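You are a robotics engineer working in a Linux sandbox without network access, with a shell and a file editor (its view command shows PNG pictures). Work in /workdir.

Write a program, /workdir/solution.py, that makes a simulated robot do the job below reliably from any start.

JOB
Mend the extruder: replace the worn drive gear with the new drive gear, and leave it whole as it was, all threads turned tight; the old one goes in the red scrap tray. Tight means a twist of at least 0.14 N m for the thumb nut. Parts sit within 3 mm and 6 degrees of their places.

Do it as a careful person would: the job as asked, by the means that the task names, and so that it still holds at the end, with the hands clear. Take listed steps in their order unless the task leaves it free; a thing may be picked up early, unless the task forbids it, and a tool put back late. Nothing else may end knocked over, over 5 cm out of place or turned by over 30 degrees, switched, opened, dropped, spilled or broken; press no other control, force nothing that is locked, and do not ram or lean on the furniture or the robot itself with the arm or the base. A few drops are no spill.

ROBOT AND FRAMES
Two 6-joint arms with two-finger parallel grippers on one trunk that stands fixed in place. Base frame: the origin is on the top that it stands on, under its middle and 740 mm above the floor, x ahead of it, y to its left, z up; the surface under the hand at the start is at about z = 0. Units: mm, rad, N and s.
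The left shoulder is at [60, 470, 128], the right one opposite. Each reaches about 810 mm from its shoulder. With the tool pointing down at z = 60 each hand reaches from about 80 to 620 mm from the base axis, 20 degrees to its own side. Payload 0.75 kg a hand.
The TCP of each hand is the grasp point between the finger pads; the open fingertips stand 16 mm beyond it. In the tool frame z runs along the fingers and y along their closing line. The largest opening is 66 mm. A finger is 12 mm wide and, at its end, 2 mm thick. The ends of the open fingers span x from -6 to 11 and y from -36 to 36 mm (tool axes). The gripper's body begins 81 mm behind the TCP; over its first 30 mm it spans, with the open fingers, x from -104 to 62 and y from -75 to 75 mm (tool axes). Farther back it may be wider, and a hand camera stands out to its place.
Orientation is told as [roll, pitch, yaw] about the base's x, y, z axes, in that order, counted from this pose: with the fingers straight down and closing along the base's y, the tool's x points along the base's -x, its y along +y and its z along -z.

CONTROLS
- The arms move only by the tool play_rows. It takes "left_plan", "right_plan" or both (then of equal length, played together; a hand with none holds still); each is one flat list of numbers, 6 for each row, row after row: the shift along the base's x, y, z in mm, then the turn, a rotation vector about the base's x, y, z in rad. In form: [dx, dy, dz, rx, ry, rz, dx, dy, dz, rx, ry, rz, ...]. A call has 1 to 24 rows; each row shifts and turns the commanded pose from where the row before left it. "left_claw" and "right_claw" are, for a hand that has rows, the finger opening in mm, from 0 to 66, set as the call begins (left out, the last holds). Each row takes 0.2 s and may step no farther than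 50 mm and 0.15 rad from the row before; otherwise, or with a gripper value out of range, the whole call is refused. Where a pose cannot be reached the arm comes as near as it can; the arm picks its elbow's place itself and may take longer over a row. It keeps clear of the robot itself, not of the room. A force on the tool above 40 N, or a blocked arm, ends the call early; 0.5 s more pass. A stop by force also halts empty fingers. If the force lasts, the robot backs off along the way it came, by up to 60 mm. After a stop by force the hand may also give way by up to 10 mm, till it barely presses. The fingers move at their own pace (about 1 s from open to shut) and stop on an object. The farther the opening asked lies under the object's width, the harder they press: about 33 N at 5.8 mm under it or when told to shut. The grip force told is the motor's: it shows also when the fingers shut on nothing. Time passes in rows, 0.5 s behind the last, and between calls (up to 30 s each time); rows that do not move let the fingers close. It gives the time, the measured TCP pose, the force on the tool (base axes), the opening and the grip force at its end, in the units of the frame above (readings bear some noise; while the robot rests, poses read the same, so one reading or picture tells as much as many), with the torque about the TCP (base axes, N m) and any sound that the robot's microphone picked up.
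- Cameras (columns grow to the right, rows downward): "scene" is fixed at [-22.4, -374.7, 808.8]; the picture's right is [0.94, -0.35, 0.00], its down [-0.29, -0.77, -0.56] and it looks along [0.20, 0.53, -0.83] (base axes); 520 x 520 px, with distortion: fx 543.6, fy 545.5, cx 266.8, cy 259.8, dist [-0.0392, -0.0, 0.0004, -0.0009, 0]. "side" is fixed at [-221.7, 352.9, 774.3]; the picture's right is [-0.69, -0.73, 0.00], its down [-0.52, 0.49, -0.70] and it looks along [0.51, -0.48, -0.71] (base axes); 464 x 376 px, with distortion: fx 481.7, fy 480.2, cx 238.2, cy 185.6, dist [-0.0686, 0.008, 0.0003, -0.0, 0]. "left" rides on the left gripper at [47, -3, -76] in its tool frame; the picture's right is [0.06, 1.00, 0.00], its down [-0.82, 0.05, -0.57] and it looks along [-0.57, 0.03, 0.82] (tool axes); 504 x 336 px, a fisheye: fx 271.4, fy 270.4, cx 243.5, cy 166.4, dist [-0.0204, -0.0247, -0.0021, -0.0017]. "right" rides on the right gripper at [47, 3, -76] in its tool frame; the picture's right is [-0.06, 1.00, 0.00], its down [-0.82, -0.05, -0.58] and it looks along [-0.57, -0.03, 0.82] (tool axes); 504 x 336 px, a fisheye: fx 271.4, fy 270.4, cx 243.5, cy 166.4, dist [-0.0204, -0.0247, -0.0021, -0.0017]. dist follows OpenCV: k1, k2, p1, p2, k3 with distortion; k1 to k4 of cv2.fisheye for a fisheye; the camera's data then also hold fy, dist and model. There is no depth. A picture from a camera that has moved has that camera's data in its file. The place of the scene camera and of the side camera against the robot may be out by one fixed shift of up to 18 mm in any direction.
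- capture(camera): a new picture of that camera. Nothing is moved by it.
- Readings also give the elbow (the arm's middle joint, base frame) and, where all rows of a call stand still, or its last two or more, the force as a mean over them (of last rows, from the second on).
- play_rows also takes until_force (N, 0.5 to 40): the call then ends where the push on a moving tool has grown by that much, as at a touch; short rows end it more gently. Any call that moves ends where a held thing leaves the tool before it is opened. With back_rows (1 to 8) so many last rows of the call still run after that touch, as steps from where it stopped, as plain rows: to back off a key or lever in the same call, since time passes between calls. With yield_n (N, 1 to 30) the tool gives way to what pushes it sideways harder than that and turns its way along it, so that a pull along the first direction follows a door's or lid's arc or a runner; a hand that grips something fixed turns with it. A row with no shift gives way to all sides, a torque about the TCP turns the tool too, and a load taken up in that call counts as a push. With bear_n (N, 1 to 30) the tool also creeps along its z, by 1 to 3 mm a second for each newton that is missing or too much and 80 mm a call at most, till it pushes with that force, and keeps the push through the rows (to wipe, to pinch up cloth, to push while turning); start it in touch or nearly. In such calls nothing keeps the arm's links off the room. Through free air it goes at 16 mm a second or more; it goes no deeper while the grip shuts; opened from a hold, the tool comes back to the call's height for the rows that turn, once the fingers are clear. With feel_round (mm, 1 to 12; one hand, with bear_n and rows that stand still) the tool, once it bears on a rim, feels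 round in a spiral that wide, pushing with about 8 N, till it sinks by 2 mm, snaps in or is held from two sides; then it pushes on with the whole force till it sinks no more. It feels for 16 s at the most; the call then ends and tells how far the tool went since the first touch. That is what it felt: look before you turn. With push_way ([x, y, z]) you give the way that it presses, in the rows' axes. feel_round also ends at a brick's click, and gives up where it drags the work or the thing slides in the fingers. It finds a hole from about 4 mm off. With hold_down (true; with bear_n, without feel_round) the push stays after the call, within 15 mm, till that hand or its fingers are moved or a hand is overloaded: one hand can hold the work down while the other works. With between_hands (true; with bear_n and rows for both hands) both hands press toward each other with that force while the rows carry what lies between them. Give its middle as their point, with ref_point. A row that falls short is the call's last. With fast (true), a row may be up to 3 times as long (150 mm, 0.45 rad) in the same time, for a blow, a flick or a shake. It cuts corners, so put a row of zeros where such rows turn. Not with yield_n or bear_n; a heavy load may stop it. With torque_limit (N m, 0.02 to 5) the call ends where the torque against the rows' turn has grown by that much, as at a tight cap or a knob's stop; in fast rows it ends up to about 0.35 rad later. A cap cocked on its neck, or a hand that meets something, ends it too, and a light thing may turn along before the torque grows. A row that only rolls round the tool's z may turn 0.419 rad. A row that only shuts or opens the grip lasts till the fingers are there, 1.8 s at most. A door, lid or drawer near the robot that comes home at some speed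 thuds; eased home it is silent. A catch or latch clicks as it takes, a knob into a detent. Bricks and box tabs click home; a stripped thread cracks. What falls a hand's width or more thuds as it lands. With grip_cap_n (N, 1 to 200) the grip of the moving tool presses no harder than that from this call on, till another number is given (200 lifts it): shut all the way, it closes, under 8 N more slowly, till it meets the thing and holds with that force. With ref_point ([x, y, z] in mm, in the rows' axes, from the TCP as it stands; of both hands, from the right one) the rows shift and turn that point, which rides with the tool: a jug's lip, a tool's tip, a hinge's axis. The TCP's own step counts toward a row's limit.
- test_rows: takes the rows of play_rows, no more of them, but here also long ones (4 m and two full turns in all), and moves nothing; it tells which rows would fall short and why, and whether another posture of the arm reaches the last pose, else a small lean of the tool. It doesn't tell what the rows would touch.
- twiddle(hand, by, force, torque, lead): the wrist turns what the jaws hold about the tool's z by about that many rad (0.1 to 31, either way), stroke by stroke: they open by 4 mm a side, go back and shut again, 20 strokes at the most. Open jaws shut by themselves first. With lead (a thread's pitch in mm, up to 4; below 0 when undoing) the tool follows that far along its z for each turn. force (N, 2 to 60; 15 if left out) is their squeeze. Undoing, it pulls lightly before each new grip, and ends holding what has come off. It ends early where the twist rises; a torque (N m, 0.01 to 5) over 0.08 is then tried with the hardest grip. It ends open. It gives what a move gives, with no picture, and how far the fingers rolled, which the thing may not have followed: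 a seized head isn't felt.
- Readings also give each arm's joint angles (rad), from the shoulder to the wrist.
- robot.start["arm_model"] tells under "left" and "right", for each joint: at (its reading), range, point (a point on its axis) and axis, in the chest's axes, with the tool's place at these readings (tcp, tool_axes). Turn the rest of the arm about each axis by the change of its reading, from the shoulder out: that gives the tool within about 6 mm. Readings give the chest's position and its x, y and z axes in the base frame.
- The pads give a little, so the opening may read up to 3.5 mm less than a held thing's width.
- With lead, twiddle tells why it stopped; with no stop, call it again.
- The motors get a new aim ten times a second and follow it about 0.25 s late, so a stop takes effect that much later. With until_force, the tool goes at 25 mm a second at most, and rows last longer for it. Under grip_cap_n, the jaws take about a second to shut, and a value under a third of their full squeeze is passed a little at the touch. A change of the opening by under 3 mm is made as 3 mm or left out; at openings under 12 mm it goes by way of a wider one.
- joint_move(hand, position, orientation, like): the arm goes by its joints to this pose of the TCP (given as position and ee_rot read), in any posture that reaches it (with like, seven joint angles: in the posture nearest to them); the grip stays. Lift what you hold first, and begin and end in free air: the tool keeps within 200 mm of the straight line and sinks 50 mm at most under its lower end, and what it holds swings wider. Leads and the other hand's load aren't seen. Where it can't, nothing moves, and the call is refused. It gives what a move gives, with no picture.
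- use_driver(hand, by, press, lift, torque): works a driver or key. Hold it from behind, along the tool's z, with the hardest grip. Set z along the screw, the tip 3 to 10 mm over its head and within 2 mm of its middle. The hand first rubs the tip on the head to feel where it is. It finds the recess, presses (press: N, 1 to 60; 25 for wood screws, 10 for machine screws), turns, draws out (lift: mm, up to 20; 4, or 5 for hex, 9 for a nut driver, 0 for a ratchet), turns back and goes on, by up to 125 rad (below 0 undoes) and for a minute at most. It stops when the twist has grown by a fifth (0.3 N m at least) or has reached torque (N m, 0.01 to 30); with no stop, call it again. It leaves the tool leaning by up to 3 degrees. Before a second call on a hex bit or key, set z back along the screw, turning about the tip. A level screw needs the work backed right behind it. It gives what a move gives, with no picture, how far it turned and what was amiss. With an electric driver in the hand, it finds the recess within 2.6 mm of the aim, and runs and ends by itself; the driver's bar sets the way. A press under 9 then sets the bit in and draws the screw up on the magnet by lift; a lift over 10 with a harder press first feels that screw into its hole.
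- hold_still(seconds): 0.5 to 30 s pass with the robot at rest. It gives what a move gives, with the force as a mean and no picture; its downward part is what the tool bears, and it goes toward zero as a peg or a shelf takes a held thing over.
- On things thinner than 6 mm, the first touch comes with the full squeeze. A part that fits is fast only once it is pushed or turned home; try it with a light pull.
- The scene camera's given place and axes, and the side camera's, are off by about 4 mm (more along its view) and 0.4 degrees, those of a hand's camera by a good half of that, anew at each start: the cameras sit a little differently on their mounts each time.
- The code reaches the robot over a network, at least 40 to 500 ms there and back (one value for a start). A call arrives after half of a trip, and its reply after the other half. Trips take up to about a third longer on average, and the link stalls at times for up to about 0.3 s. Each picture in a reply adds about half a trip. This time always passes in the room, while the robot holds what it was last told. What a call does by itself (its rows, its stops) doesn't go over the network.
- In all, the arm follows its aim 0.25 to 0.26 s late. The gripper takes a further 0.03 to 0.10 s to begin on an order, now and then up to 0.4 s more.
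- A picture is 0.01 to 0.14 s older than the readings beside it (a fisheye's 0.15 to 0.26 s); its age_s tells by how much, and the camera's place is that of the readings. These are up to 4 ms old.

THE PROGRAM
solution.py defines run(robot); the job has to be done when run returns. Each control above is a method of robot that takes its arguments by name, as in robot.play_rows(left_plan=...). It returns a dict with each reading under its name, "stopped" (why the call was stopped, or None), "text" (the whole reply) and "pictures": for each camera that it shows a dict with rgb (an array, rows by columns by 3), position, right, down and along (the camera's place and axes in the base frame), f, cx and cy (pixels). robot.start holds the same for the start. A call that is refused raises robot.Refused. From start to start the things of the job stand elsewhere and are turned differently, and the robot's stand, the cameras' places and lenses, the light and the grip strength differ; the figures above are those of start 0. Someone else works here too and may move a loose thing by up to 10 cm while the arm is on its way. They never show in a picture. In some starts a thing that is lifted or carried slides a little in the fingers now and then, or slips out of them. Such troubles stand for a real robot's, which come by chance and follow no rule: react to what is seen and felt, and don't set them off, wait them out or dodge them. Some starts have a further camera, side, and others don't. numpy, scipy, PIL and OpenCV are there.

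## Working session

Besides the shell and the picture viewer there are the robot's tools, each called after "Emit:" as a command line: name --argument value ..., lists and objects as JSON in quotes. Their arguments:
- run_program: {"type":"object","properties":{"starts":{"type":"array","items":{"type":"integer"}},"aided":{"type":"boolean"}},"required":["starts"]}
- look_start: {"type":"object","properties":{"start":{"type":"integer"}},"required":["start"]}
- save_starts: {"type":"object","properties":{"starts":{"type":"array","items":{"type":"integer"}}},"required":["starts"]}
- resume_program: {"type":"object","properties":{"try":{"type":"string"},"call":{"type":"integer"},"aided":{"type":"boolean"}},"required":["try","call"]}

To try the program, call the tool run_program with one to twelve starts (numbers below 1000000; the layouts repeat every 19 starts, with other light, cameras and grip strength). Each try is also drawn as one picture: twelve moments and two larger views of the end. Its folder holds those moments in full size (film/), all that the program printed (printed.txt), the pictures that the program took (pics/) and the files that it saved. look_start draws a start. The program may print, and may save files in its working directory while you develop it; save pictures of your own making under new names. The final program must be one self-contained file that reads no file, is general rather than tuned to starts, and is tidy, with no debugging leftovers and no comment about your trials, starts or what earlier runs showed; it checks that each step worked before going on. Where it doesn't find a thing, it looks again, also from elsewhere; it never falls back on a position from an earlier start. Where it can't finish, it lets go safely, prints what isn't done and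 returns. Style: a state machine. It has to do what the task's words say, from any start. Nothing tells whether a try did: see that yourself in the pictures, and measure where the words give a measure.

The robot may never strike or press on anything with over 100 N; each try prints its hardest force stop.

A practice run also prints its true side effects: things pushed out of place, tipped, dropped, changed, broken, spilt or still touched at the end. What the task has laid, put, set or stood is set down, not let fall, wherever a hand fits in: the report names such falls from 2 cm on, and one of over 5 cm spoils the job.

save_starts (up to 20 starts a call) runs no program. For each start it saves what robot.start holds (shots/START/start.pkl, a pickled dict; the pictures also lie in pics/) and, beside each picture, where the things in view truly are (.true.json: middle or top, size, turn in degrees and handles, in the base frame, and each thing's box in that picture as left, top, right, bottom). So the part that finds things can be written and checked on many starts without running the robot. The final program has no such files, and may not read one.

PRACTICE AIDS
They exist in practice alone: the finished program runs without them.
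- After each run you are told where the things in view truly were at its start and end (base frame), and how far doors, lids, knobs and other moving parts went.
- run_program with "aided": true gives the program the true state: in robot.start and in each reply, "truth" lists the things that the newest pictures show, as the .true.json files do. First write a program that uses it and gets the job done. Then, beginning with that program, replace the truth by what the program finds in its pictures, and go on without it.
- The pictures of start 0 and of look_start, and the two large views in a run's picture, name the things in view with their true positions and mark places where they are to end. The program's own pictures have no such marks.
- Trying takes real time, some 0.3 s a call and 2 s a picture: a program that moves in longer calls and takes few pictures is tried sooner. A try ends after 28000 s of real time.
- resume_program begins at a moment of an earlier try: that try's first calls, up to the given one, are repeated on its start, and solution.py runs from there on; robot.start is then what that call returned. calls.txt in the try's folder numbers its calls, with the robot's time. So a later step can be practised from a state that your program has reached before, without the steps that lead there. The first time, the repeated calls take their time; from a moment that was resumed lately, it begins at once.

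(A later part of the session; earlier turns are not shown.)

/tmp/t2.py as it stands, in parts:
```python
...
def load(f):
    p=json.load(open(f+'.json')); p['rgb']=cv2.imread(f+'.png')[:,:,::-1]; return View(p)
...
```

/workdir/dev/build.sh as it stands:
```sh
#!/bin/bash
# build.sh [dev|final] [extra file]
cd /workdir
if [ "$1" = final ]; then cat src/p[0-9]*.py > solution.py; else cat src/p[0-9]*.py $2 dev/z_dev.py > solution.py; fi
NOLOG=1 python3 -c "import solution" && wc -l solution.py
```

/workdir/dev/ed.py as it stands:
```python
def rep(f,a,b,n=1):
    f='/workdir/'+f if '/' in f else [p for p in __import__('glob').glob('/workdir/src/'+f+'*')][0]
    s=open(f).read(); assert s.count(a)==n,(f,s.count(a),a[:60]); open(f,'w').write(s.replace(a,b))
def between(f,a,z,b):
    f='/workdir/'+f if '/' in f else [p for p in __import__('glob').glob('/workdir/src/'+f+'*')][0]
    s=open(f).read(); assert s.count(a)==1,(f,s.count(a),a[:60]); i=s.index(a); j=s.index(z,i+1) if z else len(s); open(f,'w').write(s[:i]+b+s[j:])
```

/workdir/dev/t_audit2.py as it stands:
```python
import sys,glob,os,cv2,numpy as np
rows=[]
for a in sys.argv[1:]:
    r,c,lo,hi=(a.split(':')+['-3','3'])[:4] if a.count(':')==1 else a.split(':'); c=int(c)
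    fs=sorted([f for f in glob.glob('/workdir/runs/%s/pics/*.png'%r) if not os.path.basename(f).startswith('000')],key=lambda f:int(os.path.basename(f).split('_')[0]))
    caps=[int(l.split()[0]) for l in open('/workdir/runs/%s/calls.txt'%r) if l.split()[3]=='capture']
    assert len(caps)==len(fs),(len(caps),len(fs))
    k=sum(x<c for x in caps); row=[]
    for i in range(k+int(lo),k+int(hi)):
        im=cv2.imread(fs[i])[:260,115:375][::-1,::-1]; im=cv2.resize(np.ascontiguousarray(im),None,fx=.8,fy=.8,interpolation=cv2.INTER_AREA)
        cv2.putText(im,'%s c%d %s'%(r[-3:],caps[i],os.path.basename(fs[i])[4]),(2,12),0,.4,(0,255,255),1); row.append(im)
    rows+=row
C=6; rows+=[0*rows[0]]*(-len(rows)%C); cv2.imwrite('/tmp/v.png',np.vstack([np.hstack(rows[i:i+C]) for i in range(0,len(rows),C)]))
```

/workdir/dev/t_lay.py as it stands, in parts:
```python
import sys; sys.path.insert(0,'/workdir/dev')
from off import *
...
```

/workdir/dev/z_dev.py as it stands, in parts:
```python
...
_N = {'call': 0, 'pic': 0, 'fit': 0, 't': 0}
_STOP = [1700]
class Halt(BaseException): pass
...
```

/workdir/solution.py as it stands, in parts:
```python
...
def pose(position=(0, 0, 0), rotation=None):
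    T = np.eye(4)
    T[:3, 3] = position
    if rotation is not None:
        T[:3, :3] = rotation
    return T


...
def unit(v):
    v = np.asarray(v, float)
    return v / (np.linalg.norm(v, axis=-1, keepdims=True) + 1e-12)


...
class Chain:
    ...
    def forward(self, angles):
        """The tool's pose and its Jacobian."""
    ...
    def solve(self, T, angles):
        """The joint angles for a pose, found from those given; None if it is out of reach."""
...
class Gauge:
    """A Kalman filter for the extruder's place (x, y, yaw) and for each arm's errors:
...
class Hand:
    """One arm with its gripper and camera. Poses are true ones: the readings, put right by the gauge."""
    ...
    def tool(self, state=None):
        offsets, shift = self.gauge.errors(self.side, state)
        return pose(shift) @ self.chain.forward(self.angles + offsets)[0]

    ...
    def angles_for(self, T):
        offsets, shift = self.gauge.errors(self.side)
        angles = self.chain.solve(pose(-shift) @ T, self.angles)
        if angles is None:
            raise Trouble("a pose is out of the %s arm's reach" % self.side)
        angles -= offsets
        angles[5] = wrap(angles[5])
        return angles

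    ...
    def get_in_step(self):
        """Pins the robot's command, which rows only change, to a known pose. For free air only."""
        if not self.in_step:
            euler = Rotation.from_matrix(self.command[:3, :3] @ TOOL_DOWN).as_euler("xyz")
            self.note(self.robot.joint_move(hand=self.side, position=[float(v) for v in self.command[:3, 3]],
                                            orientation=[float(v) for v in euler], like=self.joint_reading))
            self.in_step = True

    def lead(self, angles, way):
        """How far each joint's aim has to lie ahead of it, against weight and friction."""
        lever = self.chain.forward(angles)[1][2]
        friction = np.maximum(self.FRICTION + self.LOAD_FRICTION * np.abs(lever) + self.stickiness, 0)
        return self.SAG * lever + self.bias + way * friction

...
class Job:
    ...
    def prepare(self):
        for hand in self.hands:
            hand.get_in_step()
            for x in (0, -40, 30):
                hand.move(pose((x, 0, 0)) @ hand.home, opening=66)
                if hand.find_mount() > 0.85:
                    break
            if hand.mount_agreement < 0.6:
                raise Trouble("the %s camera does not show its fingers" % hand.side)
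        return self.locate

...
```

```bash
cd /workdir; cat > /tmp/ik2.py <<'E'
import pickle,numpy as np,glob,os
np.set_printoptions(suppress=True,precision=2,linewidth=200)
rows=[]
for f in glob.glob('/workdir/shots/*/start.pkl'):
    s=pickle.load(open(f,'rb')); n=int(f.split('/')[-2])
    for side in ('left','right'):
        rows.append((s[side+'_joint angles'][3],n,n%19,side,np.array(s[side+'_joint angles']),np.array(s[side+'_position']),np.array(s[side+'_ee_rot']),np.array(s['arm_model'][side]['point'][1])))
rows.sort(key=lambda r:r[0]); print(len(rows))
for r in rows[:14]+rows[-3:]: print(*r[1:])
P=np.array([r[5] for r in rows]); P[:,1]=abs(P[:,1]); print(P.min(0),P.max(0))
A=np.array([r[4] for r in rows]); print(A.min(0),A.max(0))
E
python3 /tmp/ik2.py
```

```text
120
316 12 left [1.11 0.84 0.   0.2  0.   2.14 1.1 ] [289.3  10.2 238.5] [ 0.03  0.02 -0.01] [ 60. 470.   0.]
12 12 left [1.11 0.8  0.   0.24 0.   2.13 1.1 ] [287.8  14.2 245.4] [ 0.03  0.02 -0.01] [ 60. 470.   0.]
18 18 right [1.09 0.74 0.   0.26 0.   2.17 1.09] [286.4 -31.9 273.5] [-0.02  0.01  0.01] [  60. -470.    0.]
416 17 right [0.97 0.78 0.   0.27 0.   2.11 0.96] [348.1 -49.9 248.7] [-0.02  0.01  0.01] [  60. -470.    0.]
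406 7 right [0.97 0.75 0.   0.33 0.   2.08 0.96] [348.6 -51.7 250.8] [-0.01  0.01  0.01] [  60. -470.    0.]
408 9 left [1.1  0.74 0.   0.35 0.   2.08 1.1 ] [287.9  16.2 248.6] [ 0.02  0.01 -0.01] [ 60. 470.   0.]
21 2 left [0.96 0.72 0.   0.38 0.   2.05 0.96] [349.7  53.7 251.8] [ 0.01  0.01 -0.01] [ 60. 470.   0.]
401 2 left [0.96 0.69 0.   0.43 0.   2.04 0.95] [349.2  55.9 250.2] [ 0.01  0.01 -0.01] [ 60. 470.   0.]
48 10 right [1.1  0.7  0.   0.43 0.   2.04 1.09] [286.5 -19.  249. ] [-0.02  0.01  0.01] [  60. -470.    0.]
23 4 right [1.09 0.64 0.   0.45 0.   2.08 1.08] [284.9 -38.5 275. ] [-0.02  0.01  0.01] [  60. -470.    0.]
28 9 left [1.1  0.68 0.   0.46 0.   2.02 1.09] [287.2  20.7 248.6] [ 0.02  0.01 -0.01] [ 60. 470.   0.]
17 17 right [0.96 0.68 0.   0.46 0.   2.02 0.95] [347.3 -56.9 248.6] [-0.02  0.01  0.01] [  60. -470.    0.]
37 18 right [1.08 0.61 0.   0.46 0.   2.09 1.07] [284.2 -46.1 283.5] [-0.02  0.01  0.01] [  60. -470.    0.]
10 10 right [0.96 0.67 0.   0.47 0.   2.02 0.95] [347.  -57.5 248.9] [-0.02  0.01  0.01] [  60. -470.    0.]
13 13 left [ 0.01 -0.07  0.    1.6  -0.    1.63 -0.01] [395.6 468.6 243.6] [ 0.    0.02 -0.01] [ 60. 470.   0.]
412 13 right [ 0.33 -0.12  0.    1.63  0.    1.65  0.33] [ 362.5 -365.6  251.4] [-0.01  0.02  0.  ] [  60. -470.    0.]
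32 13 right [ 0.28 -0.27  0.    1.77  0.    1.65  0.28] [ 324.  -395.3  252.1] [-0.01  0.01  0.  ] [  60. -470.    0.]
[262.2  10.2 238.5] [429.  470.7 335.7]
[-0.   -0.33  0.    0.2  -0.    1.63 -0.01] [1.11 0.84 0.   1.77 0.   2.17 1.1 ]
```

```bash
cd /workdir; cat > /tmp/e.py <<'E'
import sys; sys.path.insert(0,'/workdir/dev')
from ed import rep
rep('p30','''        angles = self.chain.solve(pose(-shift) @ T, self.angles)
''','''        angles = self.chain.solve(pose(-shift) @ T, np.clip(self.angles, *self.POSTURES.T))
''')
rep('p30','''    def lead(self, angles, way):
''','''    def draw_in(self):
        """Gets in step a little nearer to the shoulder, since the arm may stand at the end of its reach."""
        inward = unit((self.chain.shoulder - self.read_pose[:3, 3]) * (1, 1, 0))
        goal = self.angles_for(pose(30 * inward) @ self.tool())
        self.aim = goal + self.lead(goal, 0)
        self.command, self.in_step = self.chain.forward(self.aim)[0], False
        self.get_in_step()

    def lead(self, angles, way):
''')
rep('p50','''        for hand in self.hands:
            hand.get_in_step()
            for x in (0, -40, 30):''','''        for hand in self.hands:
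            hand.draw_in()
            for x in (0, -40, 30):''')
E
python3 /tmp/e.py; cat src/p[0-9]*.py > /tmp/newsol.py; cat > /tmp/ik3.py <<'E'
import pickle,numpy as np,sys,glob
sys.path.insert(0,'/tmp')
from newsol import *
class R: pass
rng=np.random.default_rng(0); bad=old=n=0; el=[]
for f in glob.glob('/workdir/shots/*/start.pkl'):
    r=R(); r.start=pickle.load(open(f,'rb'))
    for side in ('left','right'):
        h=Hand(r,side,Gauge()); a0=h.angles.copy(); ref=h.angles_for(h.home)
        for k in range(12):
            h.angles=a0.copy()
            if k:
                e=rng.uniform(0.06,0.3); d=e-a0[2]; h.angles+=np.array([0,-.5*d,d,0,-.5*d,0])*(a0[2]<0.7)+rng.normal(0,.005,6); h.angles[4]=min(h.angles[4],2.199)
            h.read_pose=h.chain.forward(h.angles)[0]; n+=1
            old+=h.chain.solve(h.home,h.angles) is None
            try:
                inward=unit((h.chain.shoulder-h.read_pose[:3,3])*(1,1,0))
                g=h.angles_for(pose(30*inward)@h.tool()); el.append(g[2])
                bad+=np.abs(h.angles_for(h.home)-ref).max()>1e-4
            except Trouble: bad+=1
print(n,'failed before',old,'fail now',bad,'least elbow after drawing in',min(el))
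E
OMP_NUM_THREADS=1 python3 /tmp/ik3.py
python3 dev/t_audit2.py 046_start312:620 046_start314:564 046_start314:825 046_start319:444 046_start320:669 046_start323:745 046_start316:742 046_start317:536; dev/build.sh dev; sed -i 's/^_STOP = \[1700\]/_STOP = [10]/' solution.py
```

```text
1440 failed before 146 fail now 0 least elbow after drawing in 0.7580929729976217
2290 solution.py
```

View /tmp/v.png

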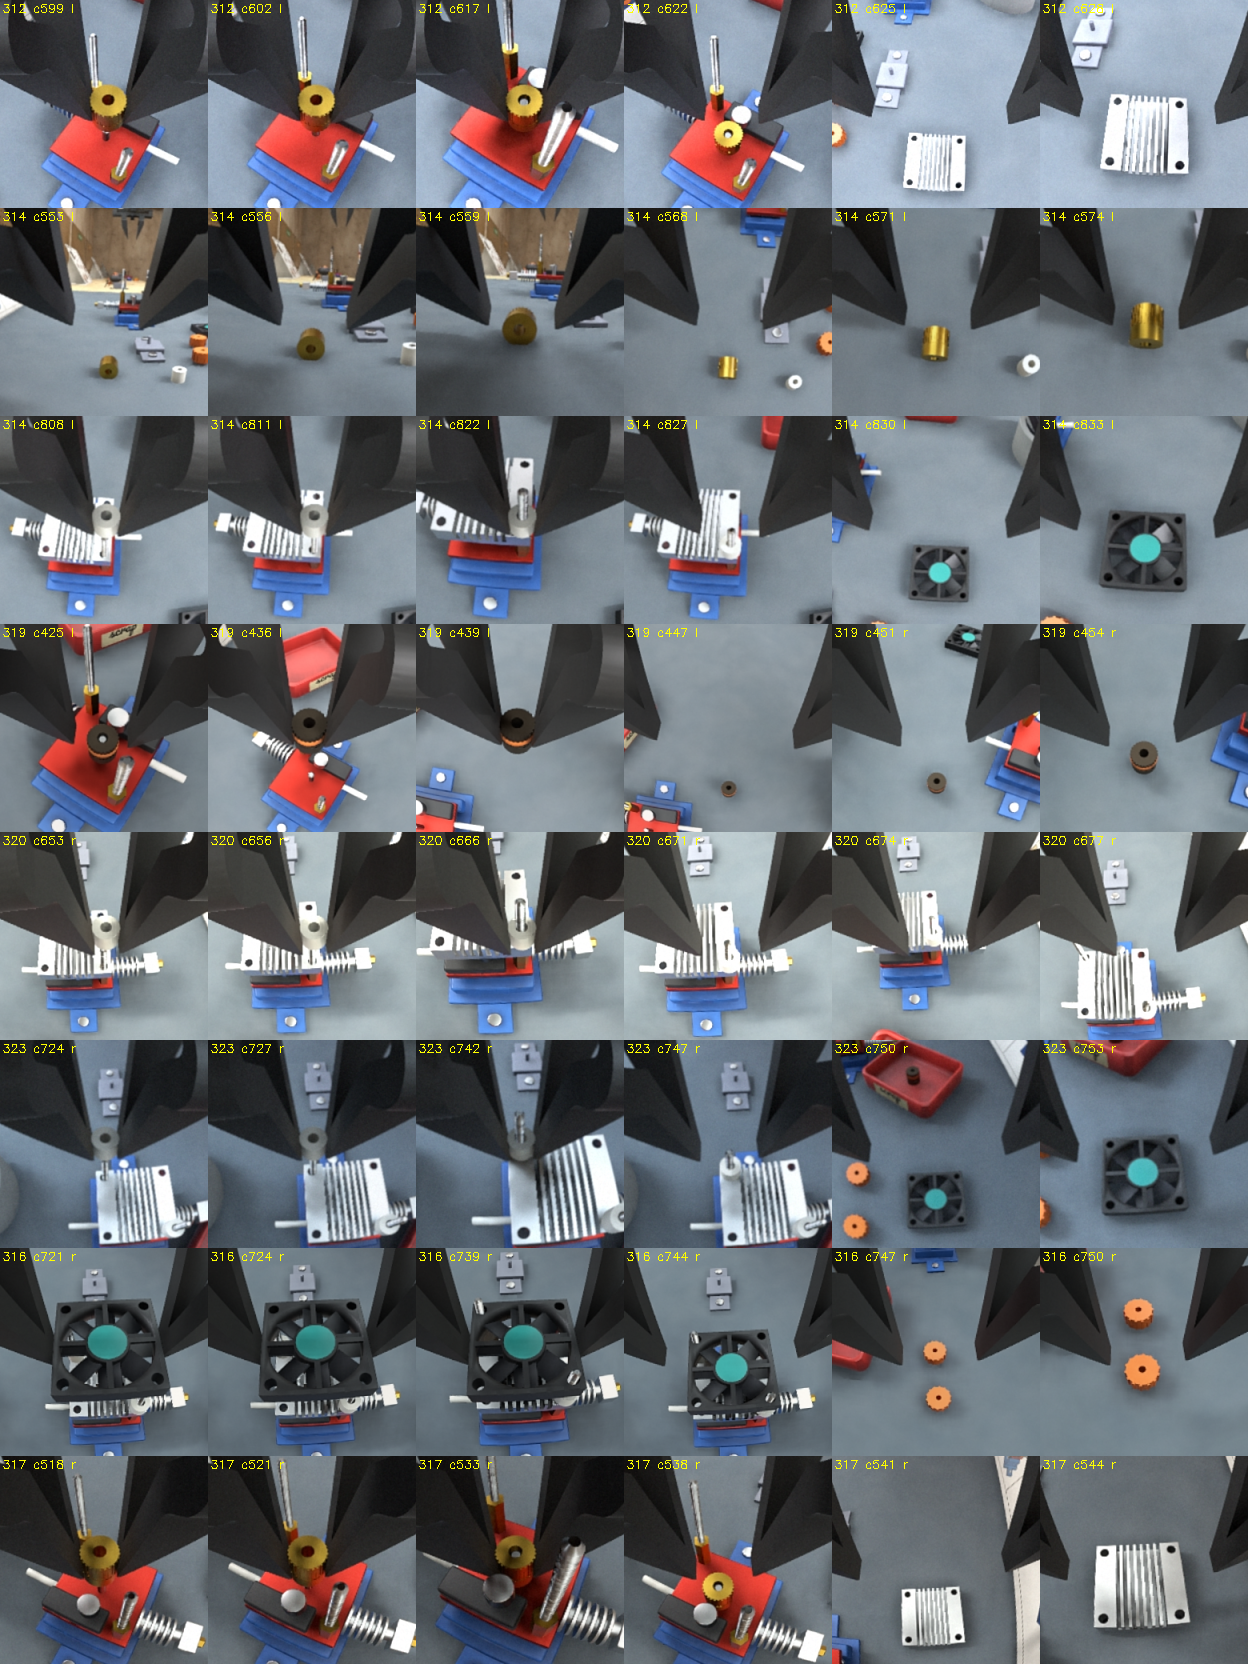

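Emit:
run_program --starts '[316,12,18,13,32,37]' --aided true

```text
start 316: the program ran to its end; ended at 35 s after 26 calls; force stops 0; side effects: none; picture: runs/050_start316/film.png
truly, at the start (base frame, mm): new drive gear middle [122.0, -79.0, 9.0], turned 0.0 degrees; heat sink middle [205.0, -20.0, 58.0], turned -90.0 degrees; spacer middle [225.0, -40.0, 69.0], turned -90.0 degrees; spacer middle [185.0, 0.0, 69.0], turned -90.0 degrees; cooling fan middle [205.0, -20.0, 80.0], turned -90.0 degrees; thumb nut middle [225.0, -40.0, 93.0], turned -90.0 degrees; thumb nut middle [185.0, 0.0, 93.0], turned -90.0 degrees; red scrap tray top [100.0, -168.0, 4.0], turned -104.0 degrees; extruder leaflet middle [459.0, 97.0, 133.0], turned -107.0 degrees; scrap tray middle [100.0, -168.0, 14.0], turned -104.0 degrees; oil can middle [600.0, -320.0, 93.0], turned -70.0 degrees
truly, at the end (base frame, mm): new drive gear middle [122.0, -79.0, 9.0], turned 0.0 degrees; heat sink middle [205.0, -20.0, 58.0], turned -90.0 degrees; spacer middle [225.0, -40.0, 69.0], turned -90.0 degrees; spacer middle [185.0, 0.0, 69.0], turned -90.0 degrees; cooling fan middle [205.0, -20.0, 80.0], turned -90.0 degrees; thumb nut middle [225.0, -40.0, 93.0], turned -90.0 degrees; thumb nut middle [185.0, 0.0, 93.0], turned -90.0 degrees; red scrap tray top [100.0, -168.0, 4.0], turned -104.0 degrees; scrap tray middle [100.0, -168.0, 14.0], turned -104.0 degrees; extruder leaflet middle [459.0, 97.0, 133.0], turned -107.0 degrees
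CAP

start 12: the program ran to its end; ended at 45 s after 26 calls; force stops 0; side effects: none; picture: runs/050_start12/film.png
truly, at the start (base frame, mm): new drive gear middle [122.0, -79.0, 9.0], turned 0.0 degrees; heat sink middle [205.0, -20.0, 58.0], turned -90.0 degrees; spacer middle [225.0, -40.0, 69.0], turned -90.0 degrees; cooling fan middle [205.0, -20.0, 80.0], turned -90.0 degrees; thumb nut middle [225.0, -40.0, 93.0], turned -90.0 degrees; thumb nut middle [185.0, 0.0, 93.0], turned -90.0 degrees; red scrap tray top [100.0, -168.0, 4.0], turned -104.0 degrees; extruder leaflet middle [459.0, 97.0, 133.0], turned -107.0 degrees; scrap tray middle [100.0, -168.0, 14.0], turned -104.0 degrees; oil can middle [600.0, -320.0, 93.0], turned -70.0 degrees
truly, at the end (base frame, mm): new drive gear middle [122.0, -79.0, 9.0], turned 0.0 degrees; heat sink middle [205.0, -20.0, 58.0], turned -90.0 degrees; spacer middle [225.0, -40.0, 69.0], turned -90.0 degrees; spacer middle [185.0, 0.0, 69.0], turned -90.0 degrees; cooling fan middle [205.0, -20.0, 80.0], turned -90.0 degrees; thumb nut middle [225.0, -40.0, 93.0], turned -90.0 degrees; thumb nut middle [185.0, 0.0, 93.0], turned -90.0 degrees; red scrap tray top [100.0, -168.0, 4.0], turned -104.0 degrees; scrap tray middle [100.0, -168.0, 14.0], turned -104.0 degrees; extruder leaflet middle [459.0, 97.0, 133.0], turned -107.0 degrees
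CAP

start 18: the program ran to its end; ended at 37 s after 27 calls; force stops 0; side effects: none; picture: runs/050_start18/film.png
truly, at the start (base frame, mm): new drive gear middle [230.0, 28.0, 9.0], turned -5.0 degrees; heat sink middle [155.0, 80.0, 58.0], turned -90.0 degrees; spacer middle [175.0, 60.0, 69.0], turned -90.0 degrees; spacer middle [135.0, 100.0, 69.0], turned -90.0 degrees; cooling fan middle [155.0, 80.0, 80.0], turned -90.0 degrees; thumb nut middle [175.0, 60.0, 93.0], turned -90.0 degrees; thumb nut middle [135.0, 100.0, 93.0], turned -90.0 degrees; red scrap tray top [141.0, -121.0, 4.0], turned -149.0 degrees; extruder leaflet middle [404.0, 203.0, 133.0], turned -91.0 degrees; scrap tray middle [141.0, -121.0, 14.0], turned -149.0 degrees; oil can middle [550.0, -220.0, 93.0], turned -70.0 degrees
truly, at the end (base frame, mm): new drive gear middle [230.0, 28.0, 9.0], turned -5.0 degrees; heat sink middle [155.0, 80.0, 58.0], turned -90.0 degrees; spacer middle [175.0, 60.0, 69.0], turned -90.0 degrees; spacer middle [135.0, 100.0, 69.0], turned -90.0 degrees; cooling fan middle [155.0, 80.0, 80.0], turned -90.0 degrees; thumb nut middle [175.0, 60.0, 93.0], turned -90.0 degrees; thumb nut middle [135.0, 100.0, 93.0], turned -90.0 degrees; red scrap tray top [141.0, -121.0, 4.0], turned -149.0 degrees; extruder leaflet middle [404.0, 203.0, 133.0], turned -91.0 degrees; scrap tray middle [141.0, -121.0, 14.0], turned -149.0 degrees; oil can middle [550.0, -220.0, 93.0], turned -70.0 degrees; spider abdomen middle [173.0, -694.0, 54.0], turned 0.0 degrees
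CAP

start 13: the program ran to its end; ended at 41 s after 25 calls; force stops 0; side effects: none; picture: runs/050_start13/film.png
truly, at the start (base frame, mm): new drive gear middle [199.0, -121.0, 9.0], turned -27.0 degrees; heat sink middle [155.0, -20.0, 58.0], turned -90.0 degrees; spacer middle [175.0, -40.0, 69.0], turned -90.0 degrees; spacer middle [135.0, 0.0, 69.0], turned -90.0 degrees; cooling fan middle [155.0, -20.0, 80.0], turned -90.0 degrees; thumb nut middle [175.0, -40.0, 93.0], turned -90.0 degrees; thumb nut middle [135.0, 0.0, 93.0], turned -90.0 degrees; red scrap tray top [135.0, -243.0, 4.0], turned -70.0 degrees; oil can middle [550.0, -320.0, 93.0], turned -70.0 degrees; scrap tray middle [135.0, -243.0, 14.0], turned -70.0 degrees; extruder leaflet middle [430.0, 69.0, 133.0], turned -98.0 degrees
truly, at the end (base frame, mm): new drive gear middle [199.0, -121.0, 9.0], turned -27.0 degrees; heat sink middle [155.0, -20.0, 58.0], turned -90.0 degrees; spacer middle [175.0, -40.0, 69.0], turned -90.0 degrees; spacer middle [135.0, 0.0, 69.0], turned -90.0 degrees; cooling fan middle [155.0, -20.0, 80.0], turned -90.0 degrees; thumb nut middle [175.0, -40.0, 93.0], turned -90.0 degrees; thumb nut middle [135.0, 0.0, 93.0], turned -90.0 degrees; red scrap tray top [135.0, -243.0, 4.0], turned -70.0 degrees; scrap tray middle [135.0, -243.0, 14.0], turned -70.0 degrees; extruder leaflet middle [430.0, 69.0, 133.0], turned -98.0 degrees
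CAP

start 32: the program ran to its end; ended at 35 s after 25 calls; force stops 0; side effects: none; picture: runs/050_start32/film.png
truly, at the start (base frame, mm): new drive gear middle [199.0, -121.0, 9.0], turned -27.0 degrees; heat sink middle [155.0, -20.0, 58.0], turned -90.0 degrees; spacer middle [175.0, -40.0, 69.0], turned -90.0 degrees; spacer middle [135.0, 0.0, 69.0], turned -90.0 degrees; cooling fan middle [155.0, -20.0, 80.0], turned -90.0 degrees; thumb nut middle [175.0, -40.0, 93.0], turned -90.0 degrees; thumb nut middle [135.0, 0.0, 93.0], turned -90.0 degrees; red scrap tray top [135.0, -243.0, 4.0], turned -70.0 degrees; oil can middle [550.0, -320.0, 93.0], turned -70.0 degrees; scrap tray middle [135.0, -243.0, 14.0], turned -70.0 degrees; extruder leaflet middle [430.0, 69.0, 133.0], turned -98.0 degrees
truly, at the end (base frame, mm): new drive gear middle [199.0, -121.0, 9.0], turned -27.0 degrees; heat sink middle [155.0, -20.0, 58.0], turned -90.0 degrees; spacer middle [175.0, -40.0, 69.0], turned -90.0 degrees; spacer middle [135.0, 0.0, 69.0], turned -90.0 degrees; cooling fan middle [155.0, -20.0, 80.0], turned -90.0 degrees; thumb nut middle [175.0, -40.0, 93.0], turned -90.0 degrees; thumb nut middle [135.0, 0.0, 93.0], turned -90.0 degrees; red scrap tray top [135.0, -243.0, 4.0], turned -70.0 degrees; scrap tray middle [135.0, -243.0, 14.0], turned -70.0 degrees; extruder leaflet middle [430.0, 69.0, 133.0], turned -98.0 degrees
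CAP

start 37: the program ran to its end; ended at 35 s after 27 calls; force stops 0; side effects: none; picture: runs/050_start37/film.png
truly, at the start (base frame, mm): new drive gear middle [230.0, 28.0, 9.0], turned -5.0 degrees; heat sink middle [155.0, 80.0, 58.0], turned -90.0 degrees; spacer middle [175.0, 60.0, 69.0], turned -90.0 degrees; spacer middle [135.0, 100.0, 69.0], turned -90.0 degrees; cooling fan middle [155.0, 80.0, 80.0], turned -90.0 degrees; thumb nut middle [175.0, 60.0, 93.0], turned -90.0 degrees; thumb nut middle [135.0, 100.0, 93.0], turned -90.0 degrees; red scrap tray top [141.0, -121.0, 4.0], turned -149.0 degrees; extruder leaflet middle [404.0, 203.0, 133.0], turned -91.0 degrees; scrap tray middle [141.0, -121.0, 14.0], turned -149.0 degrees; oil can middle [550.0, -220.0, 93.0], turned -70.0 degrees
truly, at the end (base frame, mm): new drive gear middle [230.0, 28.0, 9.0], turned -5.0 degrees; heat sink middle [155.0, 80.0, 58.0], turned -90.0 degrees; spacer middle [175.0, 60.0, 69.0], turned -90.0 degrees; spacer middle [135.0, 100.0, 69.0], turned -90.0 degrees; cooling fan middle [155.0, 80.0, 80.0], turned -90.0 degrees; thumb nut middle [175.0, 60.0, 93.0], turned -90.0 degrees; thumb nut middle [135.0, 100.0, 93.0], turned -90.0 degrees; red scrap tray top [141.0, -121.0, 4.0], turned -149.0 degrees; extruder leaflet middle [404.0, 203.0, 133.0], turned -91.0 degrees; scrap tray middle [141.0, -121.0, 14.0], turned -149.0 degrees; oil can middle [550.0, -220.0, 93.0], turned -70.0 degrees; spider abdomen middle [173.0, -694.0, 54.0], turned 0.0 degrees
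CAP
```

```bash
cd /workdir; grep -h "move . prepare\|TROUBLE" runs/050_*/log.txt | cut -c1-120; dev/build.sh final; awk 'length>120' solution.py | wc -l; cp solution.py /tmp/final_051.py; grep -c "truth\|open(\|pickle" solution.py
```

```text
[3 9]   move l prepare [230. 330. 230.] miss [-1.1 -0.7 -1.   0.1  0.1 -0.1] F [ 1.5 -1.   1.5] op 66.0
[7 19]   move r prepare [ 230. -330.  230.] miss [-0.6  1.3 -1.1 -0.1  0.1  0.1] F [1.4 1.4 1.8] op 66.0
[2 6]   move l prepare [230. 330. 230.] miss [ 1.3 -0.5 -0.9  0.1  0.2 -0.1] F [ 1.1 -0.7  1.2] op 66.0
[6 15]   move r prepare [ 230. -330.  230.] miss [ 0.6  0.1 -1.4 -0.1  0.4 -0. ] F [1.2 0.6 1.4] op 66.0
[2 5]   move l prepare [230. 330. 230.] miss [-0.8 -0.9  0.2  0.2  0.2 -0.3] F [ 1.5 -1.   0.8] op 66.0
[7 17]   move r prepare [ 230. -330.  230.] miss [ 0.5  0.3 -0.7  0.1  0.3  0.4] F [1.5 1.6 1.3] op 66.0
[3 8]   move l prepare [230. 330. 230.] miss [-0.5 -0.8 -0.2  0.   0.3  0.1] F [ 0.4 -1.3  0.8] op 66.0
[7 17]   move r prepare [ 230. -330.  230.] miss [ 0.3  0.5 -1.5 -0.2  0.2  0.2] F [1.5 1.1 1.9] op 66.0
[2 5]   move l prepare [230. 330. 230.] miss [ 1.  -0.3 -0.7  0.2  0.1 -0.1] F [-0.1 -0.3  1.2] op 66.0
[6 14]   move r prepare [ 230. -330.  230.] miss [ 0.8  0.3 -0.5 -0.1  0.4 -0. ] F [1.5 1.5 1.5] op 66.0
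[2 5]   move l prepare [230. 330. 230.] miss [ 0.5 -0.1 -1.3  0.   0.3  0. ] F [ 0.5 -0.7  0.9] op 66.0
[7 16]   move r prepare [ 230. -330.  230.] miss [-0.3  1.5 -0.6 -0.2  0.3  0.3] F [1.4 1.6 1.9] op 66.0
2131 solution.py
0
0
```

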